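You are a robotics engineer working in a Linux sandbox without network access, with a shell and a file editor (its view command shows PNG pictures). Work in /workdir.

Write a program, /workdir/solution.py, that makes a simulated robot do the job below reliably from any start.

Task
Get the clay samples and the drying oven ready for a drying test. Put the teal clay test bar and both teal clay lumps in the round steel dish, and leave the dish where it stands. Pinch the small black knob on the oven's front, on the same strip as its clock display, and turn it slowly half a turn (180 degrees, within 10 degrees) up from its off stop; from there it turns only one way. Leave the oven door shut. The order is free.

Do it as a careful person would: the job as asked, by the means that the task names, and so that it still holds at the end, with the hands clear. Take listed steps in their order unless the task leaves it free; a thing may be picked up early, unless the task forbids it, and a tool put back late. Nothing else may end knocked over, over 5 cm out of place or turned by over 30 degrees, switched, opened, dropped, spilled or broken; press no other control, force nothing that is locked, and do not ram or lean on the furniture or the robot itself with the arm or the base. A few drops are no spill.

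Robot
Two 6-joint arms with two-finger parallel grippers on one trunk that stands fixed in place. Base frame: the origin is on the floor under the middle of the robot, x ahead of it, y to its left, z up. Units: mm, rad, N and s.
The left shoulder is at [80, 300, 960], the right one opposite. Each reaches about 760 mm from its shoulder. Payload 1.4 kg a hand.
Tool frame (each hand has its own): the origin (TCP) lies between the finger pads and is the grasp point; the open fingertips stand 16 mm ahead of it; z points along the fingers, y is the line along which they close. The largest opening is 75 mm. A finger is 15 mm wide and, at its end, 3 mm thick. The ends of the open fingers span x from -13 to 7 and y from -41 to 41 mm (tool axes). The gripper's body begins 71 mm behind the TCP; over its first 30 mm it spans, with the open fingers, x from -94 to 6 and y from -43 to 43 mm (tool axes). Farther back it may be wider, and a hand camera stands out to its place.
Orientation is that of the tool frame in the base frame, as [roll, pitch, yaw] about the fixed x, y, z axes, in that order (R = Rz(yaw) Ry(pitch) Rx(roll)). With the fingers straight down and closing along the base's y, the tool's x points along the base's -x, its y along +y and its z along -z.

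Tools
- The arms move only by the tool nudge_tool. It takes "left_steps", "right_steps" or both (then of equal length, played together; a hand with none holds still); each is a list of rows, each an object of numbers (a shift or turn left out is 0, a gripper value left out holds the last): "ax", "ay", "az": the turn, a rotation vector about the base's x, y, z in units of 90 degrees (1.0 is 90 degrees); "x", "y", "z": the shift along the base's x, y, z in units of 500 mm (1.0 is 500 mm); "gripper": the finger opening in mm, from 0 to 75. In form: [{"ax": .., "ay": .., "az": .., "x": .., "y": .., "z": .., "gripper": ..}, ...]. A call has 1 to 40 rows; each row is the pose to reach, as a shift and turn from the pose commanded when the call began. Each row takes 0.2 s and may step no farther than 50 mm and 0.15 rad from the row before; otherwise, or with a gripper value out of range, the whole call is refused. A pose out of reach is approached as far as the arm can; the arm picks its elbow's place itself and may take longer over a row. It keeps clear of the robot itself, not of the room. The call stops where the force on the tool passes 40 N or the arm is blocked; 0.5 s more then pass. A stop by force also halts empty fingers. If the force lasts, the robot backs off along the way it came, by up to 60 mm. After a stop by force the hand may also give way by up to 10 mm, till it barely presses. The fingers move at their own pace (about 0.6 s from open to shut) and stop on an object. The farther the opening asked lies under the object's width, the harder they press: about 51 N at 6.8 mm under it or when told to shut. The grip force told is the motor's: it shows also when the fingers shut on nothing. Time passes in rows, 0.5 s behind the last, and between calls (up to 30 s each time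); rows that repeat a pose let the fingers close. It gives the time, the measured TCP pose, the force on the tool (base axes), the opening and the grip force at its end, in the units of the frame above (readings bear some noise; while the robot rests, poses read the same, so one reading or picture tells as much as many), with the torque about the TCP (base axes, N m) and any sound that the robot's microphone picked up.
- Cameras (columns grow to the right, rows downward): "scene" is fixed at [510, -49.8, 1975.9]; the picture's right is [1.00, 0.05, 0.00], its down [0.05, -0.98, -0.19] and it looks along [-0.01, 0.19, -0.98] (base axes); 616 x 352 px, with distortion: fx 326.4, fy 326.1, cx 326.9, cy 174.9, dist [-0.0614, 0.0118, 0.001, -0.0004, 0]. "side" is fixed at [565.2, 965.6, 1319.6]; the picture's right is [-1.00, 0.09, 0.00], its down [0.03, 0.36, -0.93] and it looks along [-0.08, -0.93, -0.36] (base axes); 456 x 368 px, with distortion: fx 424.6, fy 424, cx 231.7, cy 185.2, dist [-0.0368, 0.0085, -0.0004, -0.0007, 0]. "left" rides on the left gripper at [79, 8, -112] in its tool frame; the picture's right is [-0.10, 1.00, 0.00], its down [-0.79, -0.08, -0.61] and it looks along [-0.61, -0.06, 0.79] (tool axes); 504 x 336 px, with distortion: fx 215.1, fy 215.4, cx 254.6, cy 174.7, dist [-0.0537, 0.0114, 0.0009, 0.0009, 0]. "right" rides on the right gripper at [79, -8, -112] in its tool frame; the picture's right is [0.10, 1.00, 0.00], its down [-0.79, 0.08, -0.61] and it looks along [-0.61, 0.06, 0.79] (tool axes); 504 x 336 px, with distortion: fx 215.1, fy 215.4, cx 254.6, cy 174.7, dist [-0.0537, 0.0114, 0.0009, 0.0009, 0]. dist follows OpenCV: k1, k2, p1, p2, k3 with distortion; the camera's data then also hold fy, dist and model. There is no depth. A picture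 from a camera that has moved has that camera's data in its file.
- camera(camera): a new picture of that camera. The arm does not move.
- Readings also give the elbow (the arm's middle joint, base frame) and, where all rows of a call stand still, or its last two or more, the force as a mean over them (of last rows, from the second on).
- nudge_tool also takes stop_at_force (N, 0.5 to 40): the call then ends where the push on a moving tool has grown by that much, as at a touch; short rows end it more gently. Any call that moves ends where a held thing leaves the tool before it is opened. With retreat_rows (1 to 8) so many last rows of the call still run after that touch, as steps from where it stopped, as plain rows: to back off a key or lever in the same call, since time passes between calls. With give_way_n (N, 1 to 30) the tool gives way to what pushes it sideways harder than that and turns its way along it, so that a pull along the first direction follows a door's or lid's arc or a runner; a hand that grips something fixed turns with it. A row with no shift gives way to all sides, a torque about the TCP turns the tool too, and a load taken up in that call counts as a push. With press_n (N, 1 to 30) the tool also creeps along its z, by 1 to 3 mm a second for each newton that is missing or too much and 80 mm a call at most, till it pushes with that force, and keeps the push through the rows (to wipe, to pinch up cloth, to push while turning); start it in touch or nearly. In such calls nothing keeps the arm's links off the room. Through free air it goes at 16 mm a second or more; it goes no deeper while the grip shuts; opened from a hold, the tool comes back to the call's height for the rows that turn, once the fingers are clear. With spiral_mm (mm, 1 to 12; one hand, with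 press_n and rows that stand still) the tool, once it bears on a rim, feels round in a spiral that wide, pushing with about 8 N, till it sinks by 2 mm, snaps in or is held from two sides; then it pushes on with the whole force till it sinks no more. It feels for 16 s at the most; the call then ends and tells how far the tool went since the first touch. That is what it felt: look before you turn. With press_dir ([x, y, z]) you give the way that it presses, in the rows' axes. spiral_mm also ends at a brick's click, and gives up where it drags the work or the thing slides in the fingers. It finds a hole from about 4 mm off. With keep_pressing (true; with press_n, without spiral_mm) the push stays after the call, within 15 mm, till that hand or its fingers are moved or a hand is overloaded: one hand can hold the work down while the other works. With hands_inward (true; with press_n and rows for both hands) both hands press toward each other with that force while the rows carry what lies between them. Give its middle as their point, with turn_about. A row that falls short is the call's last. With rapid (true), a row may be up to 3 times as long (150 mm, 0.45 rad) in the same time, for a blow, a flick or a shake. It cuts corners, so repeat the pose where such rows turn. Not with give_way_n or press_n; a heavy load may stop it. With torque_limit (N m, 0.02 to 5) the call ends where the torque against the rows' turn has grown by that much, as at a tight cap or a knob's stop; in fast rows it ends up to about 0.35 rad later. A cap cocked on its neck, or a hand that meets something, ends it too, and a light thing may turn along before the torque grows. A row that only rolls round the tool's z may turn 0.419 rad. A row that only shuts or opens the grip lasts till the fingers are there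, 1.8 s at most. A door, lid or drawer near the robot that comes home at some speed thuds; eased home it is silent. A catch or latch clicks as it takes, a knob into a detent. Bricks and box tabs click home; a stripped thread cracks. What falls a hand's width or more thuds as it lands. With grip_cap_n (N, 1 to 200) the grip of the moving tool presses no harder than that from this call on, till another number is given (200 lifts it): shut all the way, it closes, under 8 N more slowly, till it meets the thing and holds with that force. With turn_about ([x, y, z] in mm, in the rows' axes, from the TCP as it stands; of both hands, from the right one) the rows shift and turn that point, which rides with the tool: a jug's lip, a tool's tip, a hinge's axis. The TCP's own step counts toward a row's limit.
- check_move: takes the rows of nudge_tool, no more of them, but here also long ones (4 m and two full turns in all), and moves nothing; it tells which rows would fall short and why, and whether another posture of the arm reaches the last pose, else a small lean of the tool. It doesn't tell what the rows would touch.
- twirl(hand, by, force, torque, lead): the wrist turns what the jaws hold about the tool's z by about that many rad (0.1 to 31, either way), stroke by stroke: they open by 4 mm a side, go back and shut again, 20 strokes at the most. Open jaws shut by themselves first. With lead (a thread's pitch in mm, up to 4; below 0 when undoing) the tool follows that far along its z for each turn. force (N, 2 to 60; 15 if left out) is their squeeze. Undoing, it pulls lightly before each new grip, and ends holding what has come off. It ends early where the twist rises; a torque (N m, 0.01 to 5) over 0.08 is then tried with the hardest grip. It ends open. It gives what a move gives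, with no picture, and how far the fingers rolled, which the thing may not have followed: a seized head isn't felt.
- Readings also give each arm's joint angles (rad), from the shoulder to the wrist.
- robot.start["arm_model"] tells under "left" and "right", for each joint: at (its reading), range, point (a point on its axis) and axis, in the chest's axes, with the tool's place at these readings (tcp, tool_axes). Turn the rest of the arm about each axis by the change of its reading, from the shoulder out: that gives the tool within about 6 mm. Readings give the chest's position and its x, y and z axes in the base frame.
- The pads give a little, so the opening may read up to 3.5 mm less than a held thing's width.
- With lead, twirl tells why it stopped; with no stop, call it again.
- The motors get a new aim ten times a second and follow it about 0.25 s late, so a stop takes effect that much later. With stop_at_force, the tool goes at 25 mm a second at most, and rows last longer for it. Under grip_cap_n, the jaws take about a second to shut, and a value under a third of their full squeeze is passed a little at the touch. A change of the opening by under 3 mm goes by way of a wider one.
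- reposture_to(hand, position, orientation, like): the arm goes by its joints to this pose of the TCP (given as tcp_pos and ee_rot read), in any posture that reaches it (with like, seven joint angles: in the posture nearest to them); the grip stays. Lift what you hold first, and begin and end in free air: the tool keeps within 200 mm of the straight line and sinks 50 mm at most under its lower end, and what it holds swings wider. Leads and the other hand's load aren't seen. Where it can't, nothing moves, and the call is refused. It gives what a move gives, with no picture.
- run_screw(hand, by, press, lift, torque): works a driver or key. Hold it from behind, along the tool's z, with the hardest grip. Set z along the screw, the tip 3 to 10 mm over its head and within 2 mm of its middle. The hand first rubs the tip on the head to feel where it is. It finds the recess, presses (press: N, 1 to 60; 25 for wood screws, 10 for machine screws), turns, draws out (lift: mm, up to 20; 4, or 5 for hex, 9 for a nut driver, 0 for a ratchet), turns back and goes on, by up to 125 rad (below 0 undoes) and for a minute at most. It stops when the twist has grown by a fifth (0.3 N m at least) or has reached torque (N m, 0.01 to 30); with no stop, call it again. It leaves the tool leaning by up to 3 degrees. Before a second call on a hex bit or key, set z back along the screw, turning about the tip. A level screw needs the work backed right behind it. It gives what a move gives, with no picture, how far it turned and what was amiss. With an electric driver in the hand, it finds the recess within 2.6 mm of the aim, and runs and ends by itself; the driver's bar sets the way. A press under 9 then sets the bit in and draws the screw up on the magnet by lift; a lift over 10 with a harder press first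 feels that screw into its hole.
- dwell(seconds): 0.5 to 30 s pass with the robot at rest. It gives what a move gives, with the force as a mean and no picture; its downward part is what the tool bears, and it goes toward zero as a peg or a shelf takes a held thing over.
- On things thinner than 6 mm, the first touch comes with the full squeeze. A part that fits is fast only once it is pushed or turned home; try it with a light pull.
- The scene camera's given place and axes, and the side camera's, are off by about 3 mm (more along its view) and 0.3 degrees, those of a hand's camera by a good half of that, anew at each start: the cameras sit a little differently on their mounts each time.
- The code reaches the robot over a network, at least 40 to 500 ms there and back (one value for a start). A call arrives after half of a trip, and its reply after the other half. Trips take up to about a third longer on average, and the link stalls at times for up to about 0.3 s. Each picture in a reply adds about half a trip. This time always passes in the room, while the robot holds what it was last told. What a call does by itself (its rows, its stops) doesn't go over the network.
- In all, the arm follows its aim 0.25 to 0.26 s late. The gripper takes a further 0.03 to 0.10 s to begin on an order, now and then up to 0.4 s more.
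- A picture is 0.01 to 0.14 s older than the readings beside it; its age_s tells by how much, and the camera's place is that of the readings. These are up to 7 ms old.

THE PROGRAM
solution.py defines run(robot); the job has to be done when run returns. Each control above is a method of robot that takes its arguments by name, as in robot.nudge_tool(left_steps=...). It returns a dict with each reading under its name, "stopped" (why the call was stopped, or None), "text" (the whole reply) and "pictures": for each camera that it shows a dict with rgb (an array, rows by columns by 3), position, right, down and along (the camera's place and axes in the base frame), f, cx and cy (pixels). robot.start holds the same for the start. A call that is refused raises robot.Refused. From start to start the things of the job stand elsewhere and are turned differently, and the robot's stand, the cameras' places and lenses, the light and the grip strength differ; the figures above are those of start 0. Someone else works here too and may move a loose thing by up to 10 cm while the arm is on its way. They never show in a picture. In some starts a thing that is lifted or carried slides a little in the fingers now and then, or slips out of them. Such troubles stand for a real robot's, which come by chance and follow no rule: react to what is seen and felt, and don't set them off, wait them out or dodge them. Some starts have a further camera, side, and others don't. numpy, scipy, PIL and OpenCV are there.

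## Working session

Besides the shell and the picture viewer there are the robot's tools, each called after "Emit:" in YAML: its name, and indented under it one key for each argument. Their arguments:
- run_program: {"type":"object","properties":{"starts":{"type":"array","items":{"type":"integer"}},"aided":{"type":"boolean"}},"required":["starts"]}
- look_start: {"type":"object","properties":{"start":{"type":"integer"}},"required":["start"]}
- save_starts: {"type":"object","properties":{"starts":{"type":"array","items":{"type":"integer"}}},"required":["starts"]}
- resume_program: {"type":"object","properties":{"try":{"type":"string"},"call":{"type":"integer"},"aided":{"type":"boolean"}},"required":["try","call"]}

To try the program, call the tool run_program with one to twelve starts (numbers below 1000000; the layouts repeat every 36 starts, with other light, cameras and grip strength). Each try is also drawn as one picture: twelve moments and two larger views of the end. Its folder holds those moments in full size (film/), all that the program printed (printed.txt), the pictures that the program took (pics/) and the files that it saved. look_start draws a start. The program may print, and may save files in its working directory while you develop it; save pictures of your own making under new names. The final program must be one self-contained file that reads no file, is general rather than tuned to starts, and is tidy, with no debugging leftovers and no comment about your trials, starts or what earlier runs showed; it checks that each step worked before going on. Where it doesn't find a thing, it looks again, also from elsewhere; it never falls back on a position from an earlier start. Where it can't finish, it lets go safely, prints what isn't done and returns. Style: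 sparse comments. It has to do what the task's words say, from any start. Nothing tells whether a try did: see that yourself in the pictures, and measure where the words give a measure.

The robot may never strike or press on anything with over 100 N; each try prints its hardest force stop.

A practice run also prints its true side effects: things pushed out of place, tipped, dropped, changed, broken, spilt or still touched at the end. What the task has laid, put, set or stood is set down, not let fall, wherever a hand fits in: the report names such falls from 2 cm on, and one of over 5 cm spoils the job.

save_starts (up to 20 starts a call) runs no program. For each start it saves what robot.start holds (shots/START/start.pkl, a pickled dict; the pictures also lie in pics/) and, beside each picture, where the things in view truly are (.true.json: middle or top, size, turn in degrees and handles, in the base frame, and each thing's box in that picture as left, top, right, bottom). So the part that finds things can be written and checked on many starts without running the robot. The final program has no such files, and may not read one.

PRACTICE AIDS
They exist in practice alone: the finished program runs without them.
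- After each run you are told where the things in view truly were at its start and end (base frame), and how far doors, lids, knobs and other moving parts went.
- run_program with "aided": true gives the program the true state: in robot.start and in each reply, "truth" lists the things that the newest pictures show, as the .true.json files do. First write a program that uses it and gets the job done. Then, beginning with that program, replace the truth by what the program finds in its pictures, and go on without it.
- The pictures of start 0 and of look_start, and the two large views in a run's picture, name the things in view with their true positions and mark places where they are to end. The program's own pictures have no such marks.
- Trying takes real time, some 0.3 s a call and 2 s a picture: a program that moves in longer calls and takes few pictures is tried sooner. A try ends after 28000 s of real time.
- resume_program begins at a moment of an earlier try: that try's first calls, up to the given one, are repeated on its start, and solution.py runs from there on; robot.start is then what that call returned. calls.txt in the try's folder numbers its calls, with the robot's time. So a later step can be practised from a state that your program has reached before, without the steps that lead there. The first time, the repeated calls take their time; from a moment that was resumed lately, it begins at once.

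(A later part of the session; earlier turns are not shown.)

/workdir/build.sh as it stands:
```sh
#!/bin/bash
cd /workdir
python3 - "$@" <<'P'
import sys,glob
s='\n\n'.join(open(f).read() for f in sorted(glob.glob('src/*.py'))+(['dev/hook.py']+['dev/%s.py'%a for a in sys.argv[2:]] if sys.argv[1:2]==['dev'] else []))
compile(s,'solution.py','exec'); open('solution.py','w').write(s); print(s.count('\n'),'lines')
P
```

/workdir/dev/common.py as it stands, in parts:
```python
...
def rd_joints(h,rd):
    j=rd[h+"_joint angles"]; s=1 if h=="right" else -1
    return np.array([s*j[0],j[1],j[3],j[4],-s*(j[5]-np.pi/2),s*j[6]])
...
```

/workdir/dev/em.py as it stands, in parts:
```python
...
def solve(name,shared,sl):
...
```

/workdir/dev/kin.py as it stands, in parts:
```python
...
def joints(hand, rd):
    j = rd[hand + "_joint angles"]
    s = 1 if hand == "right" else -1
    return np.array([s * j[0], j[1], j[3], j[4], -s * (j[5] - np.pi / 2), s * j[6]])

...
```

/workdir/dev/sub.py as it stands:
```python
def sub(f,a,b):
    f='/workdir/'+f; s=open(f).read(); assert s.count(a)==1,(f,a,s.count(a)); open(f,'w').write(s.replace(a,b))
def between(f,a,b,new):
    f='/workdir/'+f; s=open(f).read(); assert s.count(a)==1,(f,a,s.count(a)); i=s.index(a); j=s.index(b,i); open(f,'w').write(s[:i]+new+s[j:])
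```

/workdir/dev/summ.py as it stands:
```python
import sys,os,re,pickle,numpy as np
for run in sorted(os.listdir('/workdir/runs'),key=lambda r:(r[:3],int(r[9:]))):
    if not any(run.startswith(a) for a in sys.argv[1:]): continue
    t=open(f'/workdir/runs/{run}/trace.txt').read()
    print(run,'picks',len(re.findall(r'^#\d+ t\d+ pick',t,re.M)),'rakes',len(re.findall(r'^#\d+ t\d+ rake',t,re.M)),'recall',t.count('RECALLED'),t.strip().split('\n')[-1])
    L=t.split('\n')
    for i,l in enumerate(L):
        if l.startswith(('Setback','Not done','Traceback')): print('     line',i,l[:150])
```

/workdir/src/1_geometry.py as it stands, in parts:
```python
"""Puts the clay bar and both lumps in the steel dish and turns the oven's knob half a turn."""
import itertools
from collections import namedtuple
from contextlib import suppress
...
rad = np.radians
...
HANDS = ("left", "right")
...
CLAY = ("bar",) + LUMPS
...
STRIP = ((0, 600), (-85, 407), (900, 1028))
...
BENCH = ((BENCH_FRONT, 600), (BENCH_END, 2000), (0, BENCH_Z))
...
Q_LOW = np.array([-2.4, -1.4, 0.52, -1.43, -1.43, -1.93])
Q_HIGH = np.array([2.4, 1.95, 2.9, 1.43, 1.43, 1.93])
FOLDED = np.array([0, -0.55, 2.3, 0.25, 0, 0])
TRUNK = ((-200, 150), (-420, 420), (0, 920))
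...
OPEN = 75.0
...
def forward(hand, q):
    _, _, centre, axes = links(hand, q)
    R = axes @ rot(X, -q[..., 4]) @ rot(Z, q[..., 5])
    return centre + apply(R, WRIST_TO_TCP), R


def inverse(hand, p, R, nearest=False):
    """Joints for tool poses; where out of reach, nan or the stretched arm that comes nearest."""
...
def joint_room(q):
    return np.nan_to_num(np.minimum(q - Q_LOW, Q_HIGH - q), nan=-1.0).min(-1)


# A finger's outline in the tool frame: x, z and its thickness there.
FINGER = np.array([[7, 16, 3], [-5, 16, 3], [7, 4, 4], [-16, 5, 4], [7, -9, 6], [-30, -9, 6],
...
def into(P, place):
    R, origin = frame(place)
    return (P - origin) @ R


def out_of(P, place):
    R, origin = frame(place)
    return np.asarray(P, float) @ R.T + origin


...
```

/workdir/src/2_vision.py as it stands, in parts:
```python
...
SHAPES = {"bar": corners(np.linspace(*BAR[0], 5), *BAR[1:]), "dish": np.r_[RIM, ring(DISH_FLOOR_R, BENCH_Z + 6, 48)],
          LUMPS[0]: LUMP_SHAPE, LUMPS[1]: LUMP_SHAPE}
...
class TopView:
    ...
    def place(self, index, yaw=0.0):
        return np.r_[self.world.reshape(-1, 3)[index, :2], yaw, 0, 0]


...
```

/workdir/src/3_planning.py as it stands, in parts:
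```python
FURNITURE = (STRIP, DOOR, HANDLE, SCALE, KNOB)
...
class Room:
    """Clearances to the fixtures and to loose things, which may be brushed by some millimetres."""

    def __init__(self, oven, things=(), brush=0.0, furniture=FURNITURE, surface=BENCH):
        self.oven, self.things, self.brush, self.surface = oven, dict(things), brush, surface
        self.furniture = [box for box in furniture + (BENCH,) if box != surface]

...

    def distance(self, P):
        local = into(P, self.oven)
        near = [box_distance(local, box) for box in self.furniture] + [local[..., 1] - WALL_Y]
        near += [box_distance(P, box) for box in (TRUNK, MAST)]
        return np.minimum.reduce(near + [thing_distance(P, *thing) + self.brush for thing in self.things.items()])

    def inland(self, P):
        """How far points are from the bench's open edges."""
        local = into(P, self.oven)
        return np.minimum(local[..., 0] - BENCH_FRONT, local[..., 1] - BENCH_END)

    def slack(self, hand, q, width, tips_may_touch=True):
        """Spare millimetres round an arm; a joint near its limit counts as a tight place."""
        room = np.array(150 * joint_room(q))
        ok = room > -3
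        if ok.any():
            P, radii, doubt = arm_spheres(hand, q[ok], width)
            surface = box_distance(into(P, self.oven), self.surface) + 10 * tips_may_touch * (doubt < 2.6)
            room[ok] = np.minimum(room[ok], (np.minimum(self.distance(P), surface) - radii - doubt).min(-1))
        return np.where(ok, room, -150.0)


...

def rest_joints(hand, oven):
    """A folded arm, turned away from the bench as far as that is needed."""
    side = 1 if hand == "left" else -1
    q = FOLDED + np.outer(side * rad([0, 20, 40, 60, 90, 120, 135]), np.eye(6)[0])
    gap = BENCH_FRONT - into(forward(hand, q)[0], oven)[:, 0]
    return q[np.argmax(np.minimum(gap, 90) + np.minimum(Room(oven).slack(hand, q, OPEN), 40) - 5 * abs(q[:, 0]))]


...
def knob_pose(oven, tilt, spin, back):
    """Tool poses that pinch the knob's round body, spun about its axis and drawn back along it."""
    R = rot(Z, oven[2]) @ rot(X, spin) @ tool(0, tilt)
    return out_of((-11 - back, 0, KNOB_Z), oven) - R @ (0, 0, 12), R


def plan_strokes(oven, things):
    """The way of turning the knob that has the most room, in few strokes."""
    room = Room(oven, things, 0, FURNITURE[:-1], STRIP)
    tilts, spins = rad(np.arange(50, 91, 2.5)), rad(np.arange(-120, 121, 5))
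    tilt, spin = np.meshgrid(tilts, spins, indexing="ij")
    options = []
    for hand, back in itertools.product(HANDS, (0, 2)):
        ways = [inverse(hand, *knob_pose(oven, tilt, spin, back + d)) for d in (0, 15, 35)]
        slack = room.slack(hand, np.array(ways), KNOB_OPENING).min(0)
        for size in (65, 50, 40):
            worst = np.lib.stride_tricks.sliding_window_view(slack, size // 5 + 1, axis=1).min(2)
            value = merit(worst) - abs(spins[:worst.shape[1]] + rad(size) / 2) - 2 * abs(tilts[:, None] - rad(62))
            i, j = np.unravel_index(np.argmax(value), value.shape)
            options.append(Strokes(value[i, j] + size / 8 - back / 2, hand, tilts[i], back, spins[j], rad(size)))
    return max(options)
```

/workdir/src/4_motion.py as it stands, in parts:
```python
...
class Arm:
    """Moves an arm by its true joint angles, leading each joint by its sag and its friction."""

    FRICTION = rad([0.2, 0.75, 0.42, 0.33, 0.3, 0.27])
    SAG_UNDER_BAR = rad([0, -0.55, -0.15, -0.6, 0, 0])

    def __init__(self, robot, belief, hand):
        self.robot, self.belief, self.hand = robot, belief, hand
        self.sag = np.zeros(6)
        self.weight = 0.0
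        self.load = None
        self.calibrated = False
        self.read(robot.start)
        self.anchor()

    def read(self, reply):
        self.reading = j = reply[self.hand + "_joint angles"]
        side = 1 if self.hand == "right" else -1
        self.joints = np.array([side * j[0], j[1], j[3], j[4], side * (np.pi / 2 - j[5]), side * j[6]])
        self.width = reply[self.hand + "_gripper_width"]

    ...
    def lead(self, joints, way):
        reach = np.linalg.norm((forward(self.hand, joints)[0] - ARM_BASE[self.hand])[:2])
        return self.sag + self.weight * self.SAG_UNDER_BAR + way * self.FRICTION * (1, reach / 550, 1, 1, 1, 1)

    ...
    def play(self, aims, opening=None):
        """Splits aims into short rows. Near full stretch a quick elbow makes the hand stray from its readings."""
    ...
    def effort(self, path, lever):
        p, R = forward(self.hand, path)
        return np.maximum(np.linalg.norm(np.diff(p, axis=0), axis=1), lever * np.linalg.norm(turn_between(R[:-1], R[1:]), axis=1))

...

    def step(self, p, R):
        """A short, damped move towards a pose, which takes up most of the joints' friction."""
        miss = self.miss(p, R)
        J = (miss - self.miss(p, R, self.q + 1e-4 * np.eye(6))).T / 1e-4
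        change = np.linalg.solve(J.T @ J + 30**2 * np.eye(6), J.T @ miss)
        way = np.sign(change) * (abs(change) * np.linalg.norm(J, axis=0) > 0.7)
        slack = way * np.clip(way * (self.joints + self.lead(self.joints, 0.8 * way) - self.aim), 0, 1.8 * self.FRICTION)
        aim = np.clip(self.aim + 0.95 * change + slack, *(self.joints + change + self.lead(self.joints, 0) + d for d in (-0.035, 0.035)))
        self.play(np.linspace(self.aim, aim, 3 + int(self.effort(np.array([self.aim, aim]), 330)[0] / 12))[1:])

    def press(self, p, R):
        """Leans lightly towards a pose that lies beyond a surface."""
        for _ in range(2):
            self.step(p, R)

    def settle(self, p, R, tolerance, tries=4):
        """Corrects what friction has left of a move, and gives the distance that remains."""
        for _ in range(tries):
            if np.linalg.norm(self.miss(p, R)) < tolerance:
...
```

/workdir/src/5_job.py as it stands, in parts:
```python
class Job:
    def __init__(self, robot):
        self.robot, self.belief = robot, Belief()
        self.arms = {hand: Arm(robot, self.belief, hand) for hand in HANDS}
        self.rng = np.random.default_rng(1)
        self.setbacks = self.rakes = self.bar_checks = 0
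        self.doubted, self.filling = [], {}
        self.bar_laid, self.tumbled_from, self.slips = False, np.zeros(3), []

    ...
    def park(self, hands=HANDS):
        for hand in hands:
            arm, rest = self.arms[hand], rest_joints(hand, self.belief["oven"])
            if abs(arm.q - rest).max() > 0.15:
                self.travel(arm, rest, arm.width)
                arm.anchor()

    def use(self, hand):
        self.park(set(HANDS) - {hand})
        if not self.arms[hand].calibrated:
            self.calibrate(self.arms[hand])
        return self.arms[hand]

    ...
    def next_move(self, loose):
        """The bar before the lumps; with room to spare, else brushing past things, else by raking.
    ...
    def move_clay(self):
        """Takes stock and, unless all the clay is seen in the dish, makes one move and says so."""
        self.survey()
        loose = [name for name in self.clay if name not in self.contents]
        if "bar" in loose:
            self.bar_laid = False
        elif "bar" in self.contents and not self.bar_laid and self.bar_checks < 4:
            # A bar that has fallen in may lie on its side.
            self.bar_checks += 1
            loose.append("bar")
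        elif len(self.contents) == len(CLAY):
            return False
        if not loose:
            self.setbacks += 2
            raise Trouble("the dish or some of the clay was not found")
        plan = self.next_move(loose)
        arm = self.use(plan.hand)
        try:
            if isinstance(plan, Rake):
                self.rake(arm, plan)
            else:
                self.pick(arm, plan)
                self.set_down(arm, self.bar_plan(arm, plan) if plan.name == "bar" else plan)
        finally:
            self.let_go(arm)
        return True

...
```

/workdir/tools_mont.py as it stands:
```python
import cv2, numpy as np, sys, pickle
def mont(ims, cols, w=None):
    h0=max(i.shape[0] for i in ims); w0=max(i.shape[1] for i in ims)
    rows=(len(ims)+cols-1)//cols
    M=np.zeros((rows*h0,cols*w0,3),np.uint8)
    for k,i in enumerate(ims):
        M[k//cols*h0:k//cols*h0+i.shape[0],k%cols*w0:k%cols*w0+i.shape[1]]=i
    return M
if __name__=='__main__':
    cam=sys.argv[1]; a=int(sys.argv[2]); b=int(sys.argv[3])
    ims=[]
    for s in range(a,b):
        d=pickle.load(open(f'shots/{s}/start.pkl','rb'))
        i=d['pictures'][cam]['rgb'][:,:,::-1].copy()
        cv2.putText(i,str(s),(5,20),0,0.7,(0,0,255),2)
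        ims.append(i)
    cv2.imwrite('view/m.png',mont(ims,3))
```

```bash
cd /workdir/dev && cat > t_joints.py <<'E'
from common import *
np.set_printoptions(precision=3,suppress=True,linewidth=200)
run,h,a,b=sys.argv[1],sys.argv[2],int(sys.argv[3]),int(sys.argv[4])
log=pickle.load(open(f'/workdir/runs/{run}/log.pkl','rb'))
p,R=forward(h,rd_joints(h,log[0][2]))
for i,(name,kw,rd) in enumerate(log):
    if i>b: break
    if name=='reposture_to' and kw['hand']==h: p,R=np.array(kw['position']),Rotation.from_euler('xyz',kw['orientation']).as_matrix()
    if name=='nudge_tool' and h+'_steps' in kw:
        r=kw[h+'_steps'][-1]
        p=p+500*np.array([r[k] for k in 'xyz']); R=Rotation.from_rotvec(np.pi/2*np.array([r['a'+k] for k in 'xyz'])).as_matrix()@R
        if rd['stopped']: p,R=forward(h,rd_joints(h,rd))
        if i>=a:
            q=rd_joints(h,rd); aim=inverse(h,p,R)
            print(i,len(kw[h+'_steps']),'q',q,'aim-q',np.degrees(aim-q).round(1),'tcp',np.array(rd[h+'_tcp_pos']).round(0),'aim-tcp',(p-forward(h,q)[0]).round(0))
E
python3 t_joints.py 032_start27 right 13 42
```

```text
13 32 q [ 0.38   1.007  0.501  1.031  0.272 -0.834] aim-q [ 0.2 -0.5  1.1 -0.9  0.5 -0.3] tcp [610. -66. 960.] aim-tcp [-1.  3.  0.]
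15 3 q [ 0.382  1.023  0.501  0.981  0.283 -0.836] aim-q [ 0.2 -0.7  1.1 -1.6  0.2 -0.1] tcp [619. -60. 956.] aim-tcp [2. 4. 4.]
16 2 q [ 0.382  1.018  0.513  0.956  0.283 -0.836] aim-q [ 0.2 -0.3  0.4 -0.6  0.   0.2] tcp [622. -58. 958.] aim-tcp [0. 2. 2.]
18 4 q [ 0.382  1.011  0.524  0.946  0.281 -0.836] aim-q [ 0.2  0.1 -0.2 -0.   0.1  0.2] tcp [622. -58. 959.] aim-tcp [-0.  2.  1.]
19 2 q [ 0.377  0.991  0.532  0.962  0.286 -0.838] aim-q [-0.1 -0.8 -0.7  0.3  0.2 -0.3] tcp [619. -62. 966.] aim-tcp [ 1. -1. 12.]
20 40 q [-0.01  -0.494  2.231  0.298 -0.017  0.023] aim-q [-0.1 -0.4  0.3  0.2 -0.2  0.2] tcp [ 402. -306. 1064.] aim-tcp [-2. -1. -1.]
23 35 q [ 0.382  0.965  0.552  0.997  0.276 -0.826] aim-q [ 0.1  1.  -0.3  0.1  0.3 -0.4] tcp [609. -64. 969.] aim-tcp [-0.  2. -8.]
25 5 q [ 0.375  1.011  0.483  1.004  0.29  -0.846] aim-q [-0.1 -1.   2.1 -1.5  0.3 -0.3] tcp [617. -63. 967.] aim-tcp [ 1. -0.  0.]
26 2 q [ 0.375  0.977  0.529  0.986  0.295 -0.852] aim-q [-0.1 -0.  -0.5  0.2  0.2 -0. ] tcp [615. -64. 972.] aim-tcp [ 1. -1.  3.]
28 2 q [ 0.372  0.995  0.503  0.983  0.295 -0.85 ] aim-q [-0.2 -0.4  1.  -0.3  0.1  0.1] tcp [620. -64. 972.] aim-tcp [-1. -2. -1.]
29 2 q [ 0.372  0.967  0.574  0.946  0.292 -0.845] aim-q [-0.2  1.6 -3.1  2.3  0.1  0. ] tcp [618. -65. 967.] aim-tcp [-0. -2. -2.]
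30 12 q [ 0.384  1.052  0.503  0.944  0.286 -0.841] aim-q [ 0.2 -0.2  1.  -0.6 -0.2  0.3] tcp [625. -55. 943.] aim-tcp [-1.  1. -3.]
31 2 q [ 0.386  1.093  0.463  0.955  0.286 -0.84 ] aim-q [ 0.3 -1.4  3.3 -2.7 -0.4  0.4] tcp [627. -53. 932.] aim-tcp [ 1.  2. -1.]
32 3 q [ 0.391  1.082  0.534  0.878  0.281 -0.831] aim-q [ 0.2  0.6 -0.8  0.4 -0.3  0.2] tcp [631. -49. 922.] aim-tcp [-0.  2. -2.]
33 3 q [ 0.394  1.063  0.517  0.89   0.274 -0.831] aim-q [ 0.1 -0.3  0.2 -0.   0.   0.1] tcp [631. -48. 937.] aim-tcp [-1.  1.  2.]
34 3 q [ 0.391  1.1    0.478  0.918  0.278 -0.829] aim-q [-0.1 -0.9  2.4 -1.3  0.4 -0. ] tcp [631. -50. 926.] aim-tcp [-1. -0. -3.]
35 3 q [ 0.394  1.11   0.494  0.89   0.285 -0.829] aim-q [ 0.2  0.2  1.5 -1.1 -0.  -0.1] tcp [632. -46. 918.] aim-tcp [ -1.   2. -10.]
36 2 q [ 0.398  1.108  0.504  0.864  0.276 -0.826] aim-q [ 0.2  0.9  0.9 -1.2 -0.1 -0.1] tcp [635. -43. 918.] aim-tcp [  0.   2. -13.]
37 2 q [ 0.398  1.103  0.517  0.859  0.276 -0.826] aim-q [ 0.3  1.3  0.2 -1.  -0.1 -0.1] tcp [635. -43. 918.] aim-tcp [  1.   3. -13.]
38 2 q [ 0.398  1.124  0.49   0.88   0.279 -0.826] aim-q [ 0.3  0.5  1.7 -2.1 -0.3 -0. ] tcp [633. -43. 912.] aim-tcp [  1.   4. -12.]
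39 2 q [ 0.398  1.147  0.461  0.885  0.276 -0.826] aim-q [ 0.4 -1.2  3.4 -2.8 -0.3 -0. ] tcp [636. -42. 909.] aim-tcp [-0.  4. -4.]
40 2 q [ 0.403  1.1    0.515  0.827  0.271 -0.827] aim-q [0.2 0.5 0.3 0.8 0.  0. ] tcp [640. -38. 924.] aim-tcp [-5.  0. -9.]
41 4 q [ 0.403  1.101  0.522  0.831  0.265 -0.831] aim-q [ 0.2  0.4 -0.1  0.6  0.4  0.2] tcp [639. -40. 920.] aim-tcp [-3.  2. -5.]
42 12 q [ 0.38   0.951  0.613  0.901  0.279 -0.85 ] aim-q [-0.1 -0.8 -0.7  0.9  0.4 -0.1] tcp [620. -61. 967.] aim-tcp [-2. -1. 10.]
```

```bash
cd /workdir && python3 - <<'E'
import sys; sys.path.insert(0,'dev')
from sub import *
f='src/4_motion.py'
between(f,"    def step(self, p, R):","    def press(",'''    def step(self, p, R):
        """A short, damped move towards a pose, which takes up most of the joints' friction."""
        def damped(J, miss):
            return np.linalg.solve(J.T @ J + 30**2 * np.eye(6), J.T @ miss)

        miss = self.miss(p, R)
        J = (miss - self.miss(p, R, self.q + 1e-4 * np.eye(6))).T / 1e-4
        bend = max(damped(J, miss)[2], Q_LOW[2] - self.aim[2]) * self.ELBOW
        change = bend + damped(J * (1 - self.ELBOW), miss - J @ bend)
        # Near full stretch a lag of the elbow hardly shifts the tool and is no sign of friction.
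        lag = (self.aim[2] - self.joints[2]) * (self.aim[2] < 0.7)
        at = self.joints + (lag - np.clip(lag, -0.012, 0.012)) * self.STRETCHING
        way = np.sign(change) * (abs(change) * np.linalg.norm(J, axis=0) > 0.7)
        slack = way * np.clip(way * (at + self.lead(at, 0.8 * way) - self.aim), 0, 1.8 * self.FRICTION)
        aim = np.clip(self.aim + 0.95 * change + slack, *(at + change + self.lead(at, 0) + d for d in (-0.035, 0.035)))
        self.play(np.linspace(self.aim, aim, 3 + int(self.effort(np.array([self.aim, aim]), 330)[0] / 12))[1:])

''')
sub(f,'''    SAG_UNDER_BAR = rad([0, -0.55, -0.15, -0.6, 0, 0])
''','''    SAG_UNDER_BAR = rad([0, -0.55, -0.15, -0.6, 0, 0])
    ELBOW, STRETCHING = np.eye(6)[2], np.array([0, -0.5, 1, -0.5, 0, 0])
''')
E
cat > dev/extra.py <<'E'
_mc = Job.move_clay
def mc(j):
    if j.bar_laid: return False
    return _mc(j)
Job.move_clay = mc
Job.turn_knob = lambda j: None
E
./build.sh dev extra; cd dev; python3 t_joints.py 032_start17 left 78 100 | cut -c1-170
```

```text
1696 lines
78 3 q [-0.195  0.737  1.056  0.503  0.178 -0.15 ] aim-q [-0.1 -0.7 -0.4 -0.   0.  -0. ] tcp [652. 206. 969.] aim-tcp [ 1. -2. 11.]
79 5 q [-0.19   0.808  1.031  0.438  0.169 -0.145] aim-q [ 0.4  1.2 -0.4  0.2 -0.3  0.2] tcp [670. 205. 947.] aim-tcp [  1.   3. -10.]
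80 2 q [-0.185  0.85   1.005  0.445  0.164 -0.143] aim-q [ 0.3  0.4 -0.2  0.1 -0.2  0.2] tcp [673. 207. 932.] aim-tcp [ 1.  2. -3.]
81 3 q [-0.187  0.848  1.     0.449  0.164 -0.141] aim-q [-0.1 -0.8 -0.7  0.6 -0.  -0. ] tcp [673. 206. 934.] aim-tcp [ 1. -1. 12.]
82 3 q [-0.185  0.867  0.974  0.443  0.166 -0.145] aim-q [ 0.2  0.7 -0.  -0.2 -0.1  0.1] tcp [678. 206. 933.] aim-tcp [ 1.  2. -7.]
83 2 q [-0.183  0.876  0.979  0.456  0.164 -0.141] aim-q [ 0.1  0.6  0.2 -0.3 -0.1 -0.1] tcp [675. 207. 924.] aim-tcp [-0.  1. -7.]
84 2 q [-0.183  0.895  0.965  0.436  0.162 -0.143] aim-q [ 0.1  0.9 -0.2 -0.4 -0.  -0.1] tcp [681. 206. 921.] aim-tcp [ 2.  1. -7.]
85 2 q [-0.18   0.93   0.953  0.421  0.16  -0.143] aim-q [ 0.2  0.6 -0.1 -0.7  0.1  0. ] tcp [685. 207. 907.] aim-tcp [ 3.  2. -3.]
86 3 q [-0.178  0.927  0.955  0.403  0.16  -0.141] aim-q [ 0.1 -0.6 -0.2  0.1  0.1  0. ] tcp [689. 207. 911.] aim-tcp [1. 1. 8.]
87 2 q [-0.18   0.927  0.953  0.417  0.162 -0.141] aim-q [-0.1 -0.7  0.6  0.   0.1  0. ] tcp [686. 208. 909.] aim-tcp [-2. -1.  4.]
88 3 q [-0.18   0.927  0.969  0.401  0.162 -0.141] aim-q [-0.1  0.9  0.2  0.2  0.   0. ] tcp [686. 207. 906.] aim-tcp [ -2.  -1. -11.]
89 2 q [-0.182  0.929  0.969  0.401  0.162 -0.141] aim-q [-0.   0.9  0.2  0.1 -0.   0. ] tcp [686. 206. 905.] aim-tcp [ -2.   0. -11.]
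90 4 q [-0.182  0.932  0.963  0.389  0.159 -0.14 ] aim-q [-0.   0.7  0.6  0.8  0.1 -0. ] tcp [689. 206. 906.] aim-tcp [ -5.   1. -14.]
91 3 q [-0.182  0.932  0.908  0.461  0.16  -0.14 ] aim-q [-0.  -1.2  0.  -1.   0.1 -0. ] tcp [687. 206. 918.] aim-tcp [ 4. -1. 16.]
93 36 q [-0.503  0.852  0.883  0.56   0.115 -0.103] aim-q [ 0. -0. -0.  0. -0.  0.] tcp [611.  14. 961.] aim-tcp [0. 0. 0.]
94 4 q [-0.503  0.855  0.869  0.576  0.115 -0.101] aim-q [ 0.  -0.2  0.8 -0.9 -0.  -0.1] tcp [610.  14. 963.] aim-tcp [ 1. -0. -1.]
95 2 q [-0.504  0.857  0.852  0.595  0.115 -0.101] aim-q [ 0.1 -0.3  0.2 -0.5 -0.  -0.1] tcp [610.  14. 966.] aim-tcp [ 1. -0.  3.]
96 21 q [-0.005 -0.517  2.253  0.3    0.028 -0.026] aim-q [ 0.3 -0.8  1.2 -0.5 -0.5  0.1] tcp [ 396.  302. 1061.] aim-tcp [-3.  1. -3.]
99 29 q [-0.312  0.96   0.635  0.852 -0.526  0.489] aim-q [-0.2  0.3  0.8 -0.7 -0.3  0.3] tcp [610.  53. 966.] aim-tcp [-1. -3. -6.]
```

Emit:
run_program:
  starts: [27]
  aided: true

```text
start 27: the program ran to its end; ended at 94 s after 53 calls; force stops 0; side effects: none; picture: runs/033_start27/film.png
truly, at the start (base frame, mm): clay test bar middle [634.0, -34.0, 912.0], turned -108.0 degrees; steel parts dish middle [601.0, -274.0, 921.0], turned -119.0 degrees; clay lump middle [557.0, 45.0, 909.0], turned 166.0 degrees; clay lump middle [579.0, 203.0, 910.0], turned 65.0 degrees; drying oven heat dial middle [704.0, -340.0, 972.0], turned to 0.0 degrees (shut 0.0, open 270.0); bench scale tare button middle [776.0, 320.0, 964.0], slid to -0.0 (shut 0.0, open 2.0)
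truly, at the end (base frame, mm): clay test bar middle [605.0, -269.0, 926.0], turned -135.0 degrees; steel parts dish middle [601.0, -274.0, 921.0], turned -119.0 degrees; clay lump middle [557.0, 45.0, 909.0], turned 166.0 degrees; clay lump middle [579.0, 203.0, 910.0], turned 65.0 degrees; drying oven heat dial middle [704.0, -340.0, 972.0], turned to 0.0 degrees (shut 0.0, open 270.0); bench scale tare button middle [776.0, 320.0, 964.0], slid to -0.0 (shut 0.0, open 2.0); drying oven door middle [721.0, -183.0, 1255.0], turned to 0.0 degrees (shut 0.0, open 110.0)
truly, parts that move: drying oven heat dial turns from 0 (shut) to 270 (open) degrees: 0 at the start, 0 to 0 on the way, 0 at the end; bench scale tare button slides from 0 (shut) to 2 (open) mm: -0 at the start, -0 to -0 on the way, -0 at the end; drying oven door turns from 0 (shut) to 110 (open) degrees: 0 at the start, 0 to 0 on the way, 0 at the end
```

```bash
cd /workdir && python3 dev/summ.py 033;  grep -v -E "^      #|look_out|find_" runs/033_start27/trace.txt | cut -c1-200 | sed -n '7,40p'; cd dev; python3 t_joints.py 033_start27 right 13 32
```

```text
033_start27 picks 2 rakes 0 recall 0 END calls 53 clock 94 cpu 11
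     line 31 Setback: the fingers do not get round the bar.
#8 t12 calibrate(right)
   #10 observe(view:right) -> {bar:0.95 dish:0.89 oven:0.99} off [-0.5 -3.4  3.1 -2.9  1.5 -2.4] tcp [-2.4 -1.1 12.8]
   #12 observe(view:right) -> {bar:0.92 dish:0.82 firs:1.00 oven:0.93} off [ 0.2 -3.6  4.  -3.7  1.4 -1.5] tcp [-2.8  4.2 11.4]
#12 t20 pick(right T(11.3 bar right t38 l-19 s0 o56 h71 None))
   #14 observe(view:right) -> {bar:0.87 firs:1.00 oven:0.90} off [ 0.5 -2.5  3.5 -2.8  0.9 -1.1] tcp [-0.7  7.   9.6]
   #19 approach([636.9 -34.4 928.1] arr 2.00) -> 35.33 err [-7.2 -9.2 33.2] sag [ 0.  -0.3  0.1 -0.1 -0.2  0. ]
#19 t34 let_go(right)
Setback: the fingers do not get round the bar.
#21 t37 survey()
   #24 observe(view:scene) -> {dish:1.00 oven:0.90} 
   #24 observe(view:scene) -> {bar:1.00 dish:1.00 firs:1.00 oven:0.90 seco:1.00} 
   #24 survey() -> None {bar:[636.2 -32.6  70.3   0.    0. ] dish:[ 602.7 -272.7    0.     0.     0. ] firs:[558.9  46.9  -0.1   0.    0. ] oven:[ 716.9 -339.5   -0.1    0.     0. ] seco:[579.5 205.9 
      TRUE bar[634.0, -34.0, 912.0, -108.0, 0] dish[601.0, -274.0, 921.0, -119.0, 0] lump0[557.0, 45.0, 909.0, 166.0, 22] lump1[579.0, 203.0, 910.0, 65.0, 26]
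#24 t46 pick(right T(10.5 bar right t38 l-19 s-15 o56 h70 None))
   #26 observe(view:right) -> {bar:0.98 firs:1.00 oven:0.91} off [ 0.4 -2.6  3.4 -3.4  0.7 -1.5] tcp [ 1.3  5.9 11.8]
   #35 approach([631.4 -48.4 928.1] arr 2.00) -> 4.39 err [ 1.9 -0.3  3.9] sag [ 0.   0.  -0.1 -0.  -0.   0.1]
         held test bar [  8.4  12.2 -22.9] tilt 16 z 916.0
   #37 pick(right T(10.5 bar right t38 l-19 s-15 o56 h70 None)) -> None {dish:[ 602.7 -272.7    0.     0.     0. ] firs:[560.8  47.7  -0.1   0.    0. ] oven:[ 717.6 -339.4   -0.1    0.     0. ] seco:[
      TRUE bar[634.0, -31.0, 916.0, -109.0, 16] dish[601.0, -274.0, 921.0, -119.0, 0] lump0[557.0, 45.0, 909.0, 166.0, 22] lump1[579.0, 203.0, 910.0, 65.0, 26]
#37 t69 set_down(right T(10.5 bar right t38 l-19 s-15 o56 h70 None))
   #38 observe(view:scene) -> {dish:0.99 oven:0.88 seco:1.00} 
         held test bar [ 18.8   2.2 -14. ] tilt 17 z 978.0
   #40 observe(view:right) -> {dish:0.90 firs:1.00 oven:0.98 seco:1.00} off [ 0.2 -2.7  2.8 -3.4  0.8 -1.4] tcp [ 1.8  3.4 13. ]
         held test bar [ 15.8   0.6 -17. ] tilt 18 z 978.0
         held test bar [ 15.4   1.  -16.5] tilt 17 z 975.0
         held test bar [ 15.4   0.5 -16.9] tilt 17 z 958.0
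         held test bar [ 15.2   0.5 -17.8] tilt 17 z 959.0
         held test bar [ 16.3   2.4 -17.6] tilt 17 z 955.0
         held test bar [ 16.1   1.  -17.8] tilt 17 z 940.0
         held test bar [ 16.2   0.9 -17.1] tilt 17 z 932.0
         held test bar [ 16.6   0.7 -16.1] tilt 18 z 932.0
         held test bar [ 17.2   1.7 -16.4] tilt 18 z 932.0
   #49 approach([ 592.6 -278.8  947.6] arr 2.50) -> 0.95 err [ 0.2 -0.4  0.8] sag [-0.   0.  -0.1 -0.2  0.  -0.1]
   #49 set_down(right T(10.5 bar right t38 l-19 s-15 o56 h70 None)) -> None {bar:[ 608.6 -265.5   45.    13.     0. ] dish:[ 603.6 -270.4    0.     0.     0. ] firs:[561.1  47.3  -0.1   0.    0. ] ove
13 31 q [ 0.379  0.998  0.503  1.03   0.278 -0.836] aim-q [ 0.3 -0.1  1.2 -1.   0.  -0.2] tcp [610. -66. 964.] aim-tcp [-0.  3. -5.]
15 4 q [ 0.377  0.981  0.517  0.986  0.279 -0.843] aim-q [-0.1 -1.   0.2 -0.6  0.3  0. ] tcp [617. -64. 974.] aim-tcp [ 2. -0. 11.]
16 5 q [ 0.387  1.037  0.52   0.929  0.271 -0.829] aim-q [ 0.2  0.3 -0.  -0.1 -0.1  0. ] tcp [625. -54. 947.] aim-tcp [-0.  1. -3.]
17 2 q [ 0.391  1.077  0.45   0.951  0.272 -0.831] aim-q [ 0.1 -1.   4.  -2.6  0.2  0.2] tcp [629. -51. 947.] aim-tcp [ -1.   1. -10.]
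18 2 q [ 0.386  1.063  0.538  0.916  0.272 -0.829] aim-q [ 0.1  0.3 -0.8  0.2  0.4  0.1] tcp [625. -55. 926.] aim-tcp [0. 2. 1.]
19 4 q [ 0.389  1.045  0.513  0.906  0.281 -0.829] aim-q [ 0.2 -0.6  0.4 -0.4  0.   0.1] tcp [629. -50. 948.] aim-tcp [-1.  3.  5.]
20 4 q [ 0.391  1.045  0.513  0.906  0.281 -0.827] aim-q [ 0.1 -0.6  0.4 -0.4  0.   0. ] tcp [629. -49. 948.] aim-tcp [-0.  1.  5.]
21 4 q [ 0.382  0.969  0.574  0.93   0.286 -0.833] aim-q [-0.3 -0.2 -2.2  1.7  0.2 -0.3] tcp [619. -59. 968.] aim-tcp [ 0. -2. 12.]
22 37 q [-0.005 -0.504  2.236  0.304 -0.022  0.019] aim-q [-0.3 -0.5  0.7 -0.6 -0.1  0.4] tcp [ 399. -305. 1064.] aim-tcp [-1. -1. -1.]
25 25 q [ 0.358  0.895  0.684  0.939  0.293 -0.85 ] aim-q [ 0.2  0.3  0.1 -0.2  0.2 -0.2] tcp [607. -78. 969.] aim-tcp [-1.  3. -3.]
27 2 q [ 0.353  0.904  0.665  0.946  0.302 -0.862] aim-q [-0.1  0.4 -0.3 -0.2  0.4 -0.2] tcp [609. -79. 971.] aim-tcp [ 2.  1. -1.]
28 2 q [ 0.353  0.904  0.66   0.941  0.313 -0.864] aim-q [-0.   0.7 -0.9  0.6  0.1 -0.2] tcp [610. -77. 973.] aim-tcp [ 0. -0. -3.]
29 5 q [ 0.363  0.97   0.628  0.902  0.302 -0.853] aim-q [ 0.3  1.5 -1.3  0.7 -0.3  0.1] tcp [621. -69. 950.] aim-tcp [-0.  2. -8.]
30 2 q [ 0.367  1.016  0.588  0.909  0.3   -0.852] aim-q [ 0.3  0.1  0.3 -0.6 -0.2  0. ] tcp [623. -64. 938.] aim-tcp [ 0.  2. -2.]
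31 2 q [ 0.374  1.028  0.576  0.902  0.299 -0.848] aim-q [ 0.1  0.7  0.1 -0.6 -0.3 -0.2] tcp [625. -60. 936.] aim-tcp [ 1.  1. -7.]
32 3 q [ 0.375  1.051  0.586  0.874  0.297 -0.848] aim-q [ 0.2  0.6 -0.4  0.2 -0.4 -0.2] tcp [628. -58. 922.] aim-tcp [-0.  1. -4.]
```

```bash
cd /workdir && grep -n "joint_room\|Room(\|\.room(" src/*.py dev/t_plan.py | cut -c1-170; cat dev/t_plan.py
```

```text
src/1_geometry.py:116:def joint_room(q):
src/3_planning.py:18:        return Room(self.oven, [thing for thing in self.things.items() if thing[0] != name], self.brush)
src/3_planning.py:33:        room = np.array(150 * joint_room(q))
src/3_planning.py:126:    slack = 150 * joint_room(inverse(hand, p + way, R))
src/3_planning.py:284:    return q[np.argmax(np.minimum(gap, 90) + np.minimum(Room(oven).slack(hand, q, OPEN), 40) - 5 * abs(q[:, 0]))]
src/3_planning.py:306:    room = Room(oven, things, 0, FURNITURE[:-1], STRIP)
src/5_job.py:36:        return Room(self.belief["oven"], {name: self.belief[name] for name in self.belief.known - {"oven"}}, brush)
src/5_job.py:57:        q = lookout(self.room(), arm.hand, target)
src/5_job.py:147:        path = route(self.room(), arm.hand, arm.q, q, opening, self.rng)
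src/5_job.py:173:        room = self.room()
src/5_job.py:191:            slack = drop_slack(self.room().without(plan.name), plan.hand, plan.name, plan.hold, slots, width)
src/5_job.py:210:        room, width = self.room().without(plan.name), grip_width(plan.name)
src/5_job.py:219:        return plan_transfers(self.room(brush).without(name), name, self.belief[name], self.slots(name))
src/5_job.py:233:            rakes = [plan for name in names for plan in plan_rakes(self.room().without(name), name, self.belief[name])]
src/5_job.py:272:        for roll in plan_rolls(self.room(), plan, sense)[:20]:
src/5_job.py:399:        plan = plan_strokes(self.belief["oven"], self.room().things)
dev/t_plan.py:19:        n=pl.name; r=j.room().without(n); p,R,way=j.grasp(pl); w=grip_width(n)
dev/t_plan.py:20:        if route(j.room(),pl.hand,rest_joints(pl.hand,oven),inverse(pl.hand,p+way,R),pl.hold.opening,j.rng) is None: out.append('NOROUTE')
dev/t_plan.py:30:    k=plan_strokes(j.belief['oven'],j.room().things)
from common import *
import time
class Fake:
    Refused=AttributeError
def mkjob(s):
    d,T=shot(s); W=truth_places(T); f=Fake(); f.start=d; j=Job(f)
    for n,p in W.items(): j.belief.put(n,p)
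    return j
def simulate(j):
    b=j.belief; oven=b['oven']; out=[]
    for it in range(9):
        loose=[n for n in j.clay if n not in j.contents]
        if not loose: break
        tag=''
        try: pl=j.next_move(loose)
        except Trouble: out.append('STUCK '+str(list(loose))); break
        if isinstance(pl,Rake):
            out.append('RAKE %s %s m%.0f pull%s'%(pl.name,pl.hand,pl.merit,pl.pull.round())); p=b[pl.name]; p[:2]+=.8*pl.pull[:2]; b.put(pl.name,p); continue
        n=pl.name; r=j.room().without(n); p,R,way=j.grasp(pl); w=grip_width(n)
        if route(j.room(),pl.hand,rest_joints(pl.hand,oven),inverse(pl.hand,p+way,R),pl.hold.opening,j.rng) is None: out.append('NOROUTE')
        spot,*_=j.target(pl,w,j.outline(n,p,R))
        ps=pinch_slack(r,pl.hand,n,pl.hold,b[n],np.array([pl.heading]),pl.hold.opening)[0]
        sl=drop_slack(r,pl.hand,n,pl.hold,j.slots(n),w).max() if pl.spot is None else 99
        out.append(tag+'%s%s %s t%d l%d s%d o%d [%.0f %.0f]'%(n[0],'' if pl.spot is None else '>',pl.hand[0],*np.degrees(pl.hold[:2]).round(),*pl.hold[2:],ps,sl))
        b.put(n,spot)
    return out
if __name__=='__main__':
  for s in (list(map(int,sys.argv[1:])) or range(36)):
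    j=mkjob(s); t=time.time(); out=simulate(j)
    k=plan_strokes(j.belief['oven'],j.room().things)
    print(s,' | '.join(out),'|| K %.0f %s t%.0f b%d s%.0f+%.0f'%(k.merit,k.hand[0],np.degrees(k.tilt),k.back,np.degrees(k.spin),np.degrees(k.size)),'%.0fs'%(time.time()-t),flush=True)
```

```bash
cd /workdir && (cd dev && python3 t_plan.py 11 17 27 19 > plan_before.txt 2>&1); python3 - <<'E'
import sys; sys.path.insert(0,'dev')
from sub import *
between('src/1_geometry.py',"def joint_room(q):","# A finger's outline","")
sub('src/1_geometry.py',"import itertools\n","import copy\nimport itertools\n")
sub('src/1_geometry.py',"FOLDED = ","ELBOW, STRETCHING = np.eye(6)[2], np.array([0, -0.5, 1, -0.5, 0, 0])\nFOLDED = ")
f='src/4_motion.py'
sub(f,"    ELBOW, STRETCHING = np.eye(6)[2], np.array([0, -0.5, 1, -0.5, 0, 0])\n","")
s=open(f).read().replace('self.ELBOW','ELBOW').replace('self.STRETCHING','STRETCHING'); open(f,'w').write(s)
f='src/3_planning.py'
between(f,"    def __init__(self, oven, things=()","    def distance(self, P):",'''    def __init__(self, belief, brush=0.0, furniture=FURNITURE, surface=BENCH):
        self.oven, self.brush, self.surface = belief["oven"], brush, surface
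        self.things = {name: belief[name] for name in belief.known - {"oven"}}
        self.furniture = [box for box in furniture + (BENCH,) if box != surface]
        self.elbow_error = {hand: belief[hand][2] for hand in HANDS}

    def without(self, *names):
        room = copy.copy(self)
        room.things = {name: place for name, place in self.things.items() if name not in names}
        return room

''')
sub(f,'''    def slack(self, hand, q, width, tips_may_touch=True):
        """Spare millimetres round an arm; a joint near its limit counts as a tight place."""
        room = np.array(150 * joint_room(q))
''','''    def joint_slack(self, hand, q):
        """A joint near its limit counts as a tight place; an elbow that reads too straight does so sooner."""
        low = q - Q_LOW
        low = np.minimum(low, low / (1 + 40 * max(self.elbow_error[hand] - 0.015, 0) * ELBOW))
        return np.array(150 * np.nan_to_num(np.minimum(low, Q_HIGH - q), nan=-1.0).min(-1))

    def slack(self, hand, q, width, tips_may_touch=True):
        """Spare millimetres round an arm."""
        room = self.joint_slack(hand, q)
''')
sub(f,"slack = 150 * joint_room(inverse(hand, p + way, R))","slack = room.joint_slack(hand, inverse(hand, p + way, R))")
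sub(f,"def rest_joints(hand, oven):","def rest_joints(room, hand):")
sub(f,"into(forward(hand, q)[0], oven)[:, 0]","into(forward(hand, q)[0], room.oven)[:, 0]")
sub(f,"np.minimum(Room(oven).slack(hand, q, OPEN), 40)","np.minimum(room.slack(hand, q, OPEN), 40)")
sub(f,"def plan_strokes(oven, things):","def plan_strokes(belief):")
sub(f,"room = Room(oven, things, 0, FURNITURE[:-1], STRIP)","room = Room(belief, 0, FURNITURE[:-1], STRIP)")
sub(f,"knob_pose(oven, tilt, spin, back + d)) for","knob_pose(room.oven, tilt, spin, back + d)) for")
f='src/5_job.py'
sub(f,'''Room(self.belief["oven"], {name: self.belief[name] for name in self.belief.known - {"oven"}}, brush)''',"Room(self.belief, brush)")
sub(f,'''rest_joints(hand, self.belief["oven"])''','''rest_joints(self.room().without("dish", *CLAY), hand)''')
sub(f,'''plan_strokes(self.belief["oven"], self.room().things)''',"plan_strokes(self.belief)")
sub(f,'''        plan = self.next_move(loose)
''','''        plan = self.next_move(loose)
        if not self.arms[plan.hand].calibrated:
            self.use(plan.hand)
            plan = self.next_move(loose)
''')
sub('dev/t_plan.py',"rest_joints(pl.hand,oven)","rest_joints(j.room(),pl.hand)")
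sub('dev/t_plan.py',"plan_strokes(j.belief['oven'],j.room().things)","plan_strokes(j.belief)")
sub('dev/t_plan.py',"    return j\n","    for h in HANDS: j.belief.x[j.belief.slot[h].start+2]=float(os.environ.get('EL',0))\n    return j\n")
E
cd dev; cat plan_before.txt; python3 t_plan.py 11 17 27 19 > plan_a.txt & EL=0.07 python3 t_plan.py 11 17 27 19 > plan_b.txt; wait; cat plan_a.txt plan_b.txt
```

```text
11 b> l t38 l0 s0 o56 [11 99] | b r t45 l0 s0 o56 [11 10] | f> l t30 l0 s-2 o70 [10 99] | f r t30 l0 s-2 o70 [10 6] | s> l t38 l0 s-2 o70 [10 99] | s r t45 l0 s-2 o70 [10 -1] || K 16 r t68 b0 s-35+65 11s
17 b r t55 l-19 s0 o56 [6 9] | s l t55 l0 s-2 o70 [10 1] | f> l t45 l0 s-2 o70 [10 99] | f r t51 l0 s-2 o70 [10 0] || K 16 r t68 b0 s-35+65 5s
27 b r t38 l-19 s0 o56 [9 10] | f r t45 l0 s-2 o70 [10 3] | s> l t30 l0 s-2 o70 [10 99] | s r t38 l0 s-2 o70 [10 -1] || K 9 r t60 b0 s-45+40 6s
19 b r t55 l0 s-15 o56 [11 7] | s l t55 l0 s-2 o70 [10 -0] | f> l t38 l0 s-2 o70 [10 99] | f r t55 l0 s-2 o70 [10 -1] || K 16 r t68 b0 s-30+65 5s
11 b> l t38 l0 s0 o56 [11 99] | b r t45 l0 s0 o56 [11 10] | f> l t30 l0 s-2 o70 [10 99] | f r t30 l0 s-2 o70 [10 6] | s> l t38 l0 s-2 o70 [10 99] | s r t45 l0 s-2 o70 [10 -1] || K 16 r t68 b0 s-35+65 11s
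17 b r t55 l-19 s0 o56 [6 9] | s l t55 l0 s-2 o70 [10 1] | f> l t45 l0 s-2 o70 [10 99] | f r t51 l0 s-2 o70 [10 0] || K 16 r t68 b0 s-35+65 5s
27 b r t38 l-19 s0 o56 [9 10] | f r t45 l0 s-2 o70 [10 3] | s> l t30 l0 s-2 o70 [10 99] | s r t38 l0 s-2 o70 [10 -1] || K 9 r t60 b0 s-45+40 6s
19 b r t55 l0 s-15 o56 [11 7] | s l t55 l0 s-2 o70 [10 -0] | f> l t38 l0 s-2 o70 [10 99] | f r t55 l0 s-2 o70 [10 -1] || K 16 r t68 b0 s-30+65 5s
11 b> l t45 l0 s0 o56 [11 99] | b r t38 l0 s0 o56 [11 10] | f l t51 l0 s-2 o70 [10 1] | s> l t45 l0 s-2 o70 [10 99] | s r t45 l0 s-2 o70 [10 -0] || K 16 r t68 b0 s-35+65 9s
17 b r t55 l-19 s0 o56 [6 9] | s l t55 l0 s-2 o70 [10 1] | f> l t51 l0 s-2 o70 [8 99] | f r t51 l0 s-2 o70 [10 0] || K 16 r t68 b0 s-35+65 5s
27 b r t38 l-19 s-15 o56 [10 10] | f r t45 l0 s-2 o70 [10 3] | s> l t38 l0 s-2 o70 [10 99] | s r t38 l0 s-2 o70 [10 -1] || K 9 r t60 b0 s-45+40 7s
19 b r t55 l0 s-15 o56 [9 7] | s l t55 l0 s-2 o70 [10 -0] | f> l t38 l0 s-2 o70 [10 99] | f r t55 l0 s-2 o70 [10 -1] || K 16 r t68 b0 s-30+65 5s
```

```bash
cd /workdir && cat > dev/extra.py <<'E'
_nm, _sd = Job.next_move, Job.set_down
DONE = {}
def free_shift(j, names, rng):
    for _ in range(200):
        a, d = rng.uniform(0, 6.28), rng.choice([15, 25, 40, 60, 90])
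        s = np.array([d * np.cos(a), d * np.sin(a), 0, 0, 0])
        room = j.room().without(*names)
        P = out_of(SHAPES[names[0]], j.belief[names[0]] + s) + 10 * Z
        if room.distance(P).min() > 8 and room.inland(P).min() > 8: return s
    return np.zeros(5)
def nm(j, loose):
    rng = DONE.setdefault('rng', np.random.default_rng(int(abs(j.belief['oven'][1]) + j.belief['dish'][0])))
    plan = _nm(j, loose)
    if j.arms[plan.hand].calibrated and DONE.get('n', 0) < 6 and not j.setbacks and plan.name not in j.contents:
        DONE['n'] = DONE.get('n', 0) + 1
        s = free_shift(j, [plan.name], rng); j.belief.x[j.belief.slot[plan.name]] += s
        print('Setback? SHIFT', plan.name, s[:2])
        plan = _nm(j, loose)
    return plan
def sd(j, arm, plan):
    if plan.spot is None and DONE.get('d', 0) < 2 and j.setbacks < 2:
        DONE['d'] = DONE.get('d', 0) + 1
        names = ['dish', *j.contents]
        s = free_shift(j, names, DONE['rng'])
        for n in names: j.belief.x[j.belief.slot[n]] += s
        print('Setback? SHIFT dish', s[:2])
    return _sd(j, arm, plan)
Job.next_move, Job.set_down = nm, sd
Job.turn_knob = lambda j: None
E
./build.sh dev extra
```

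```text
1729 lines
```

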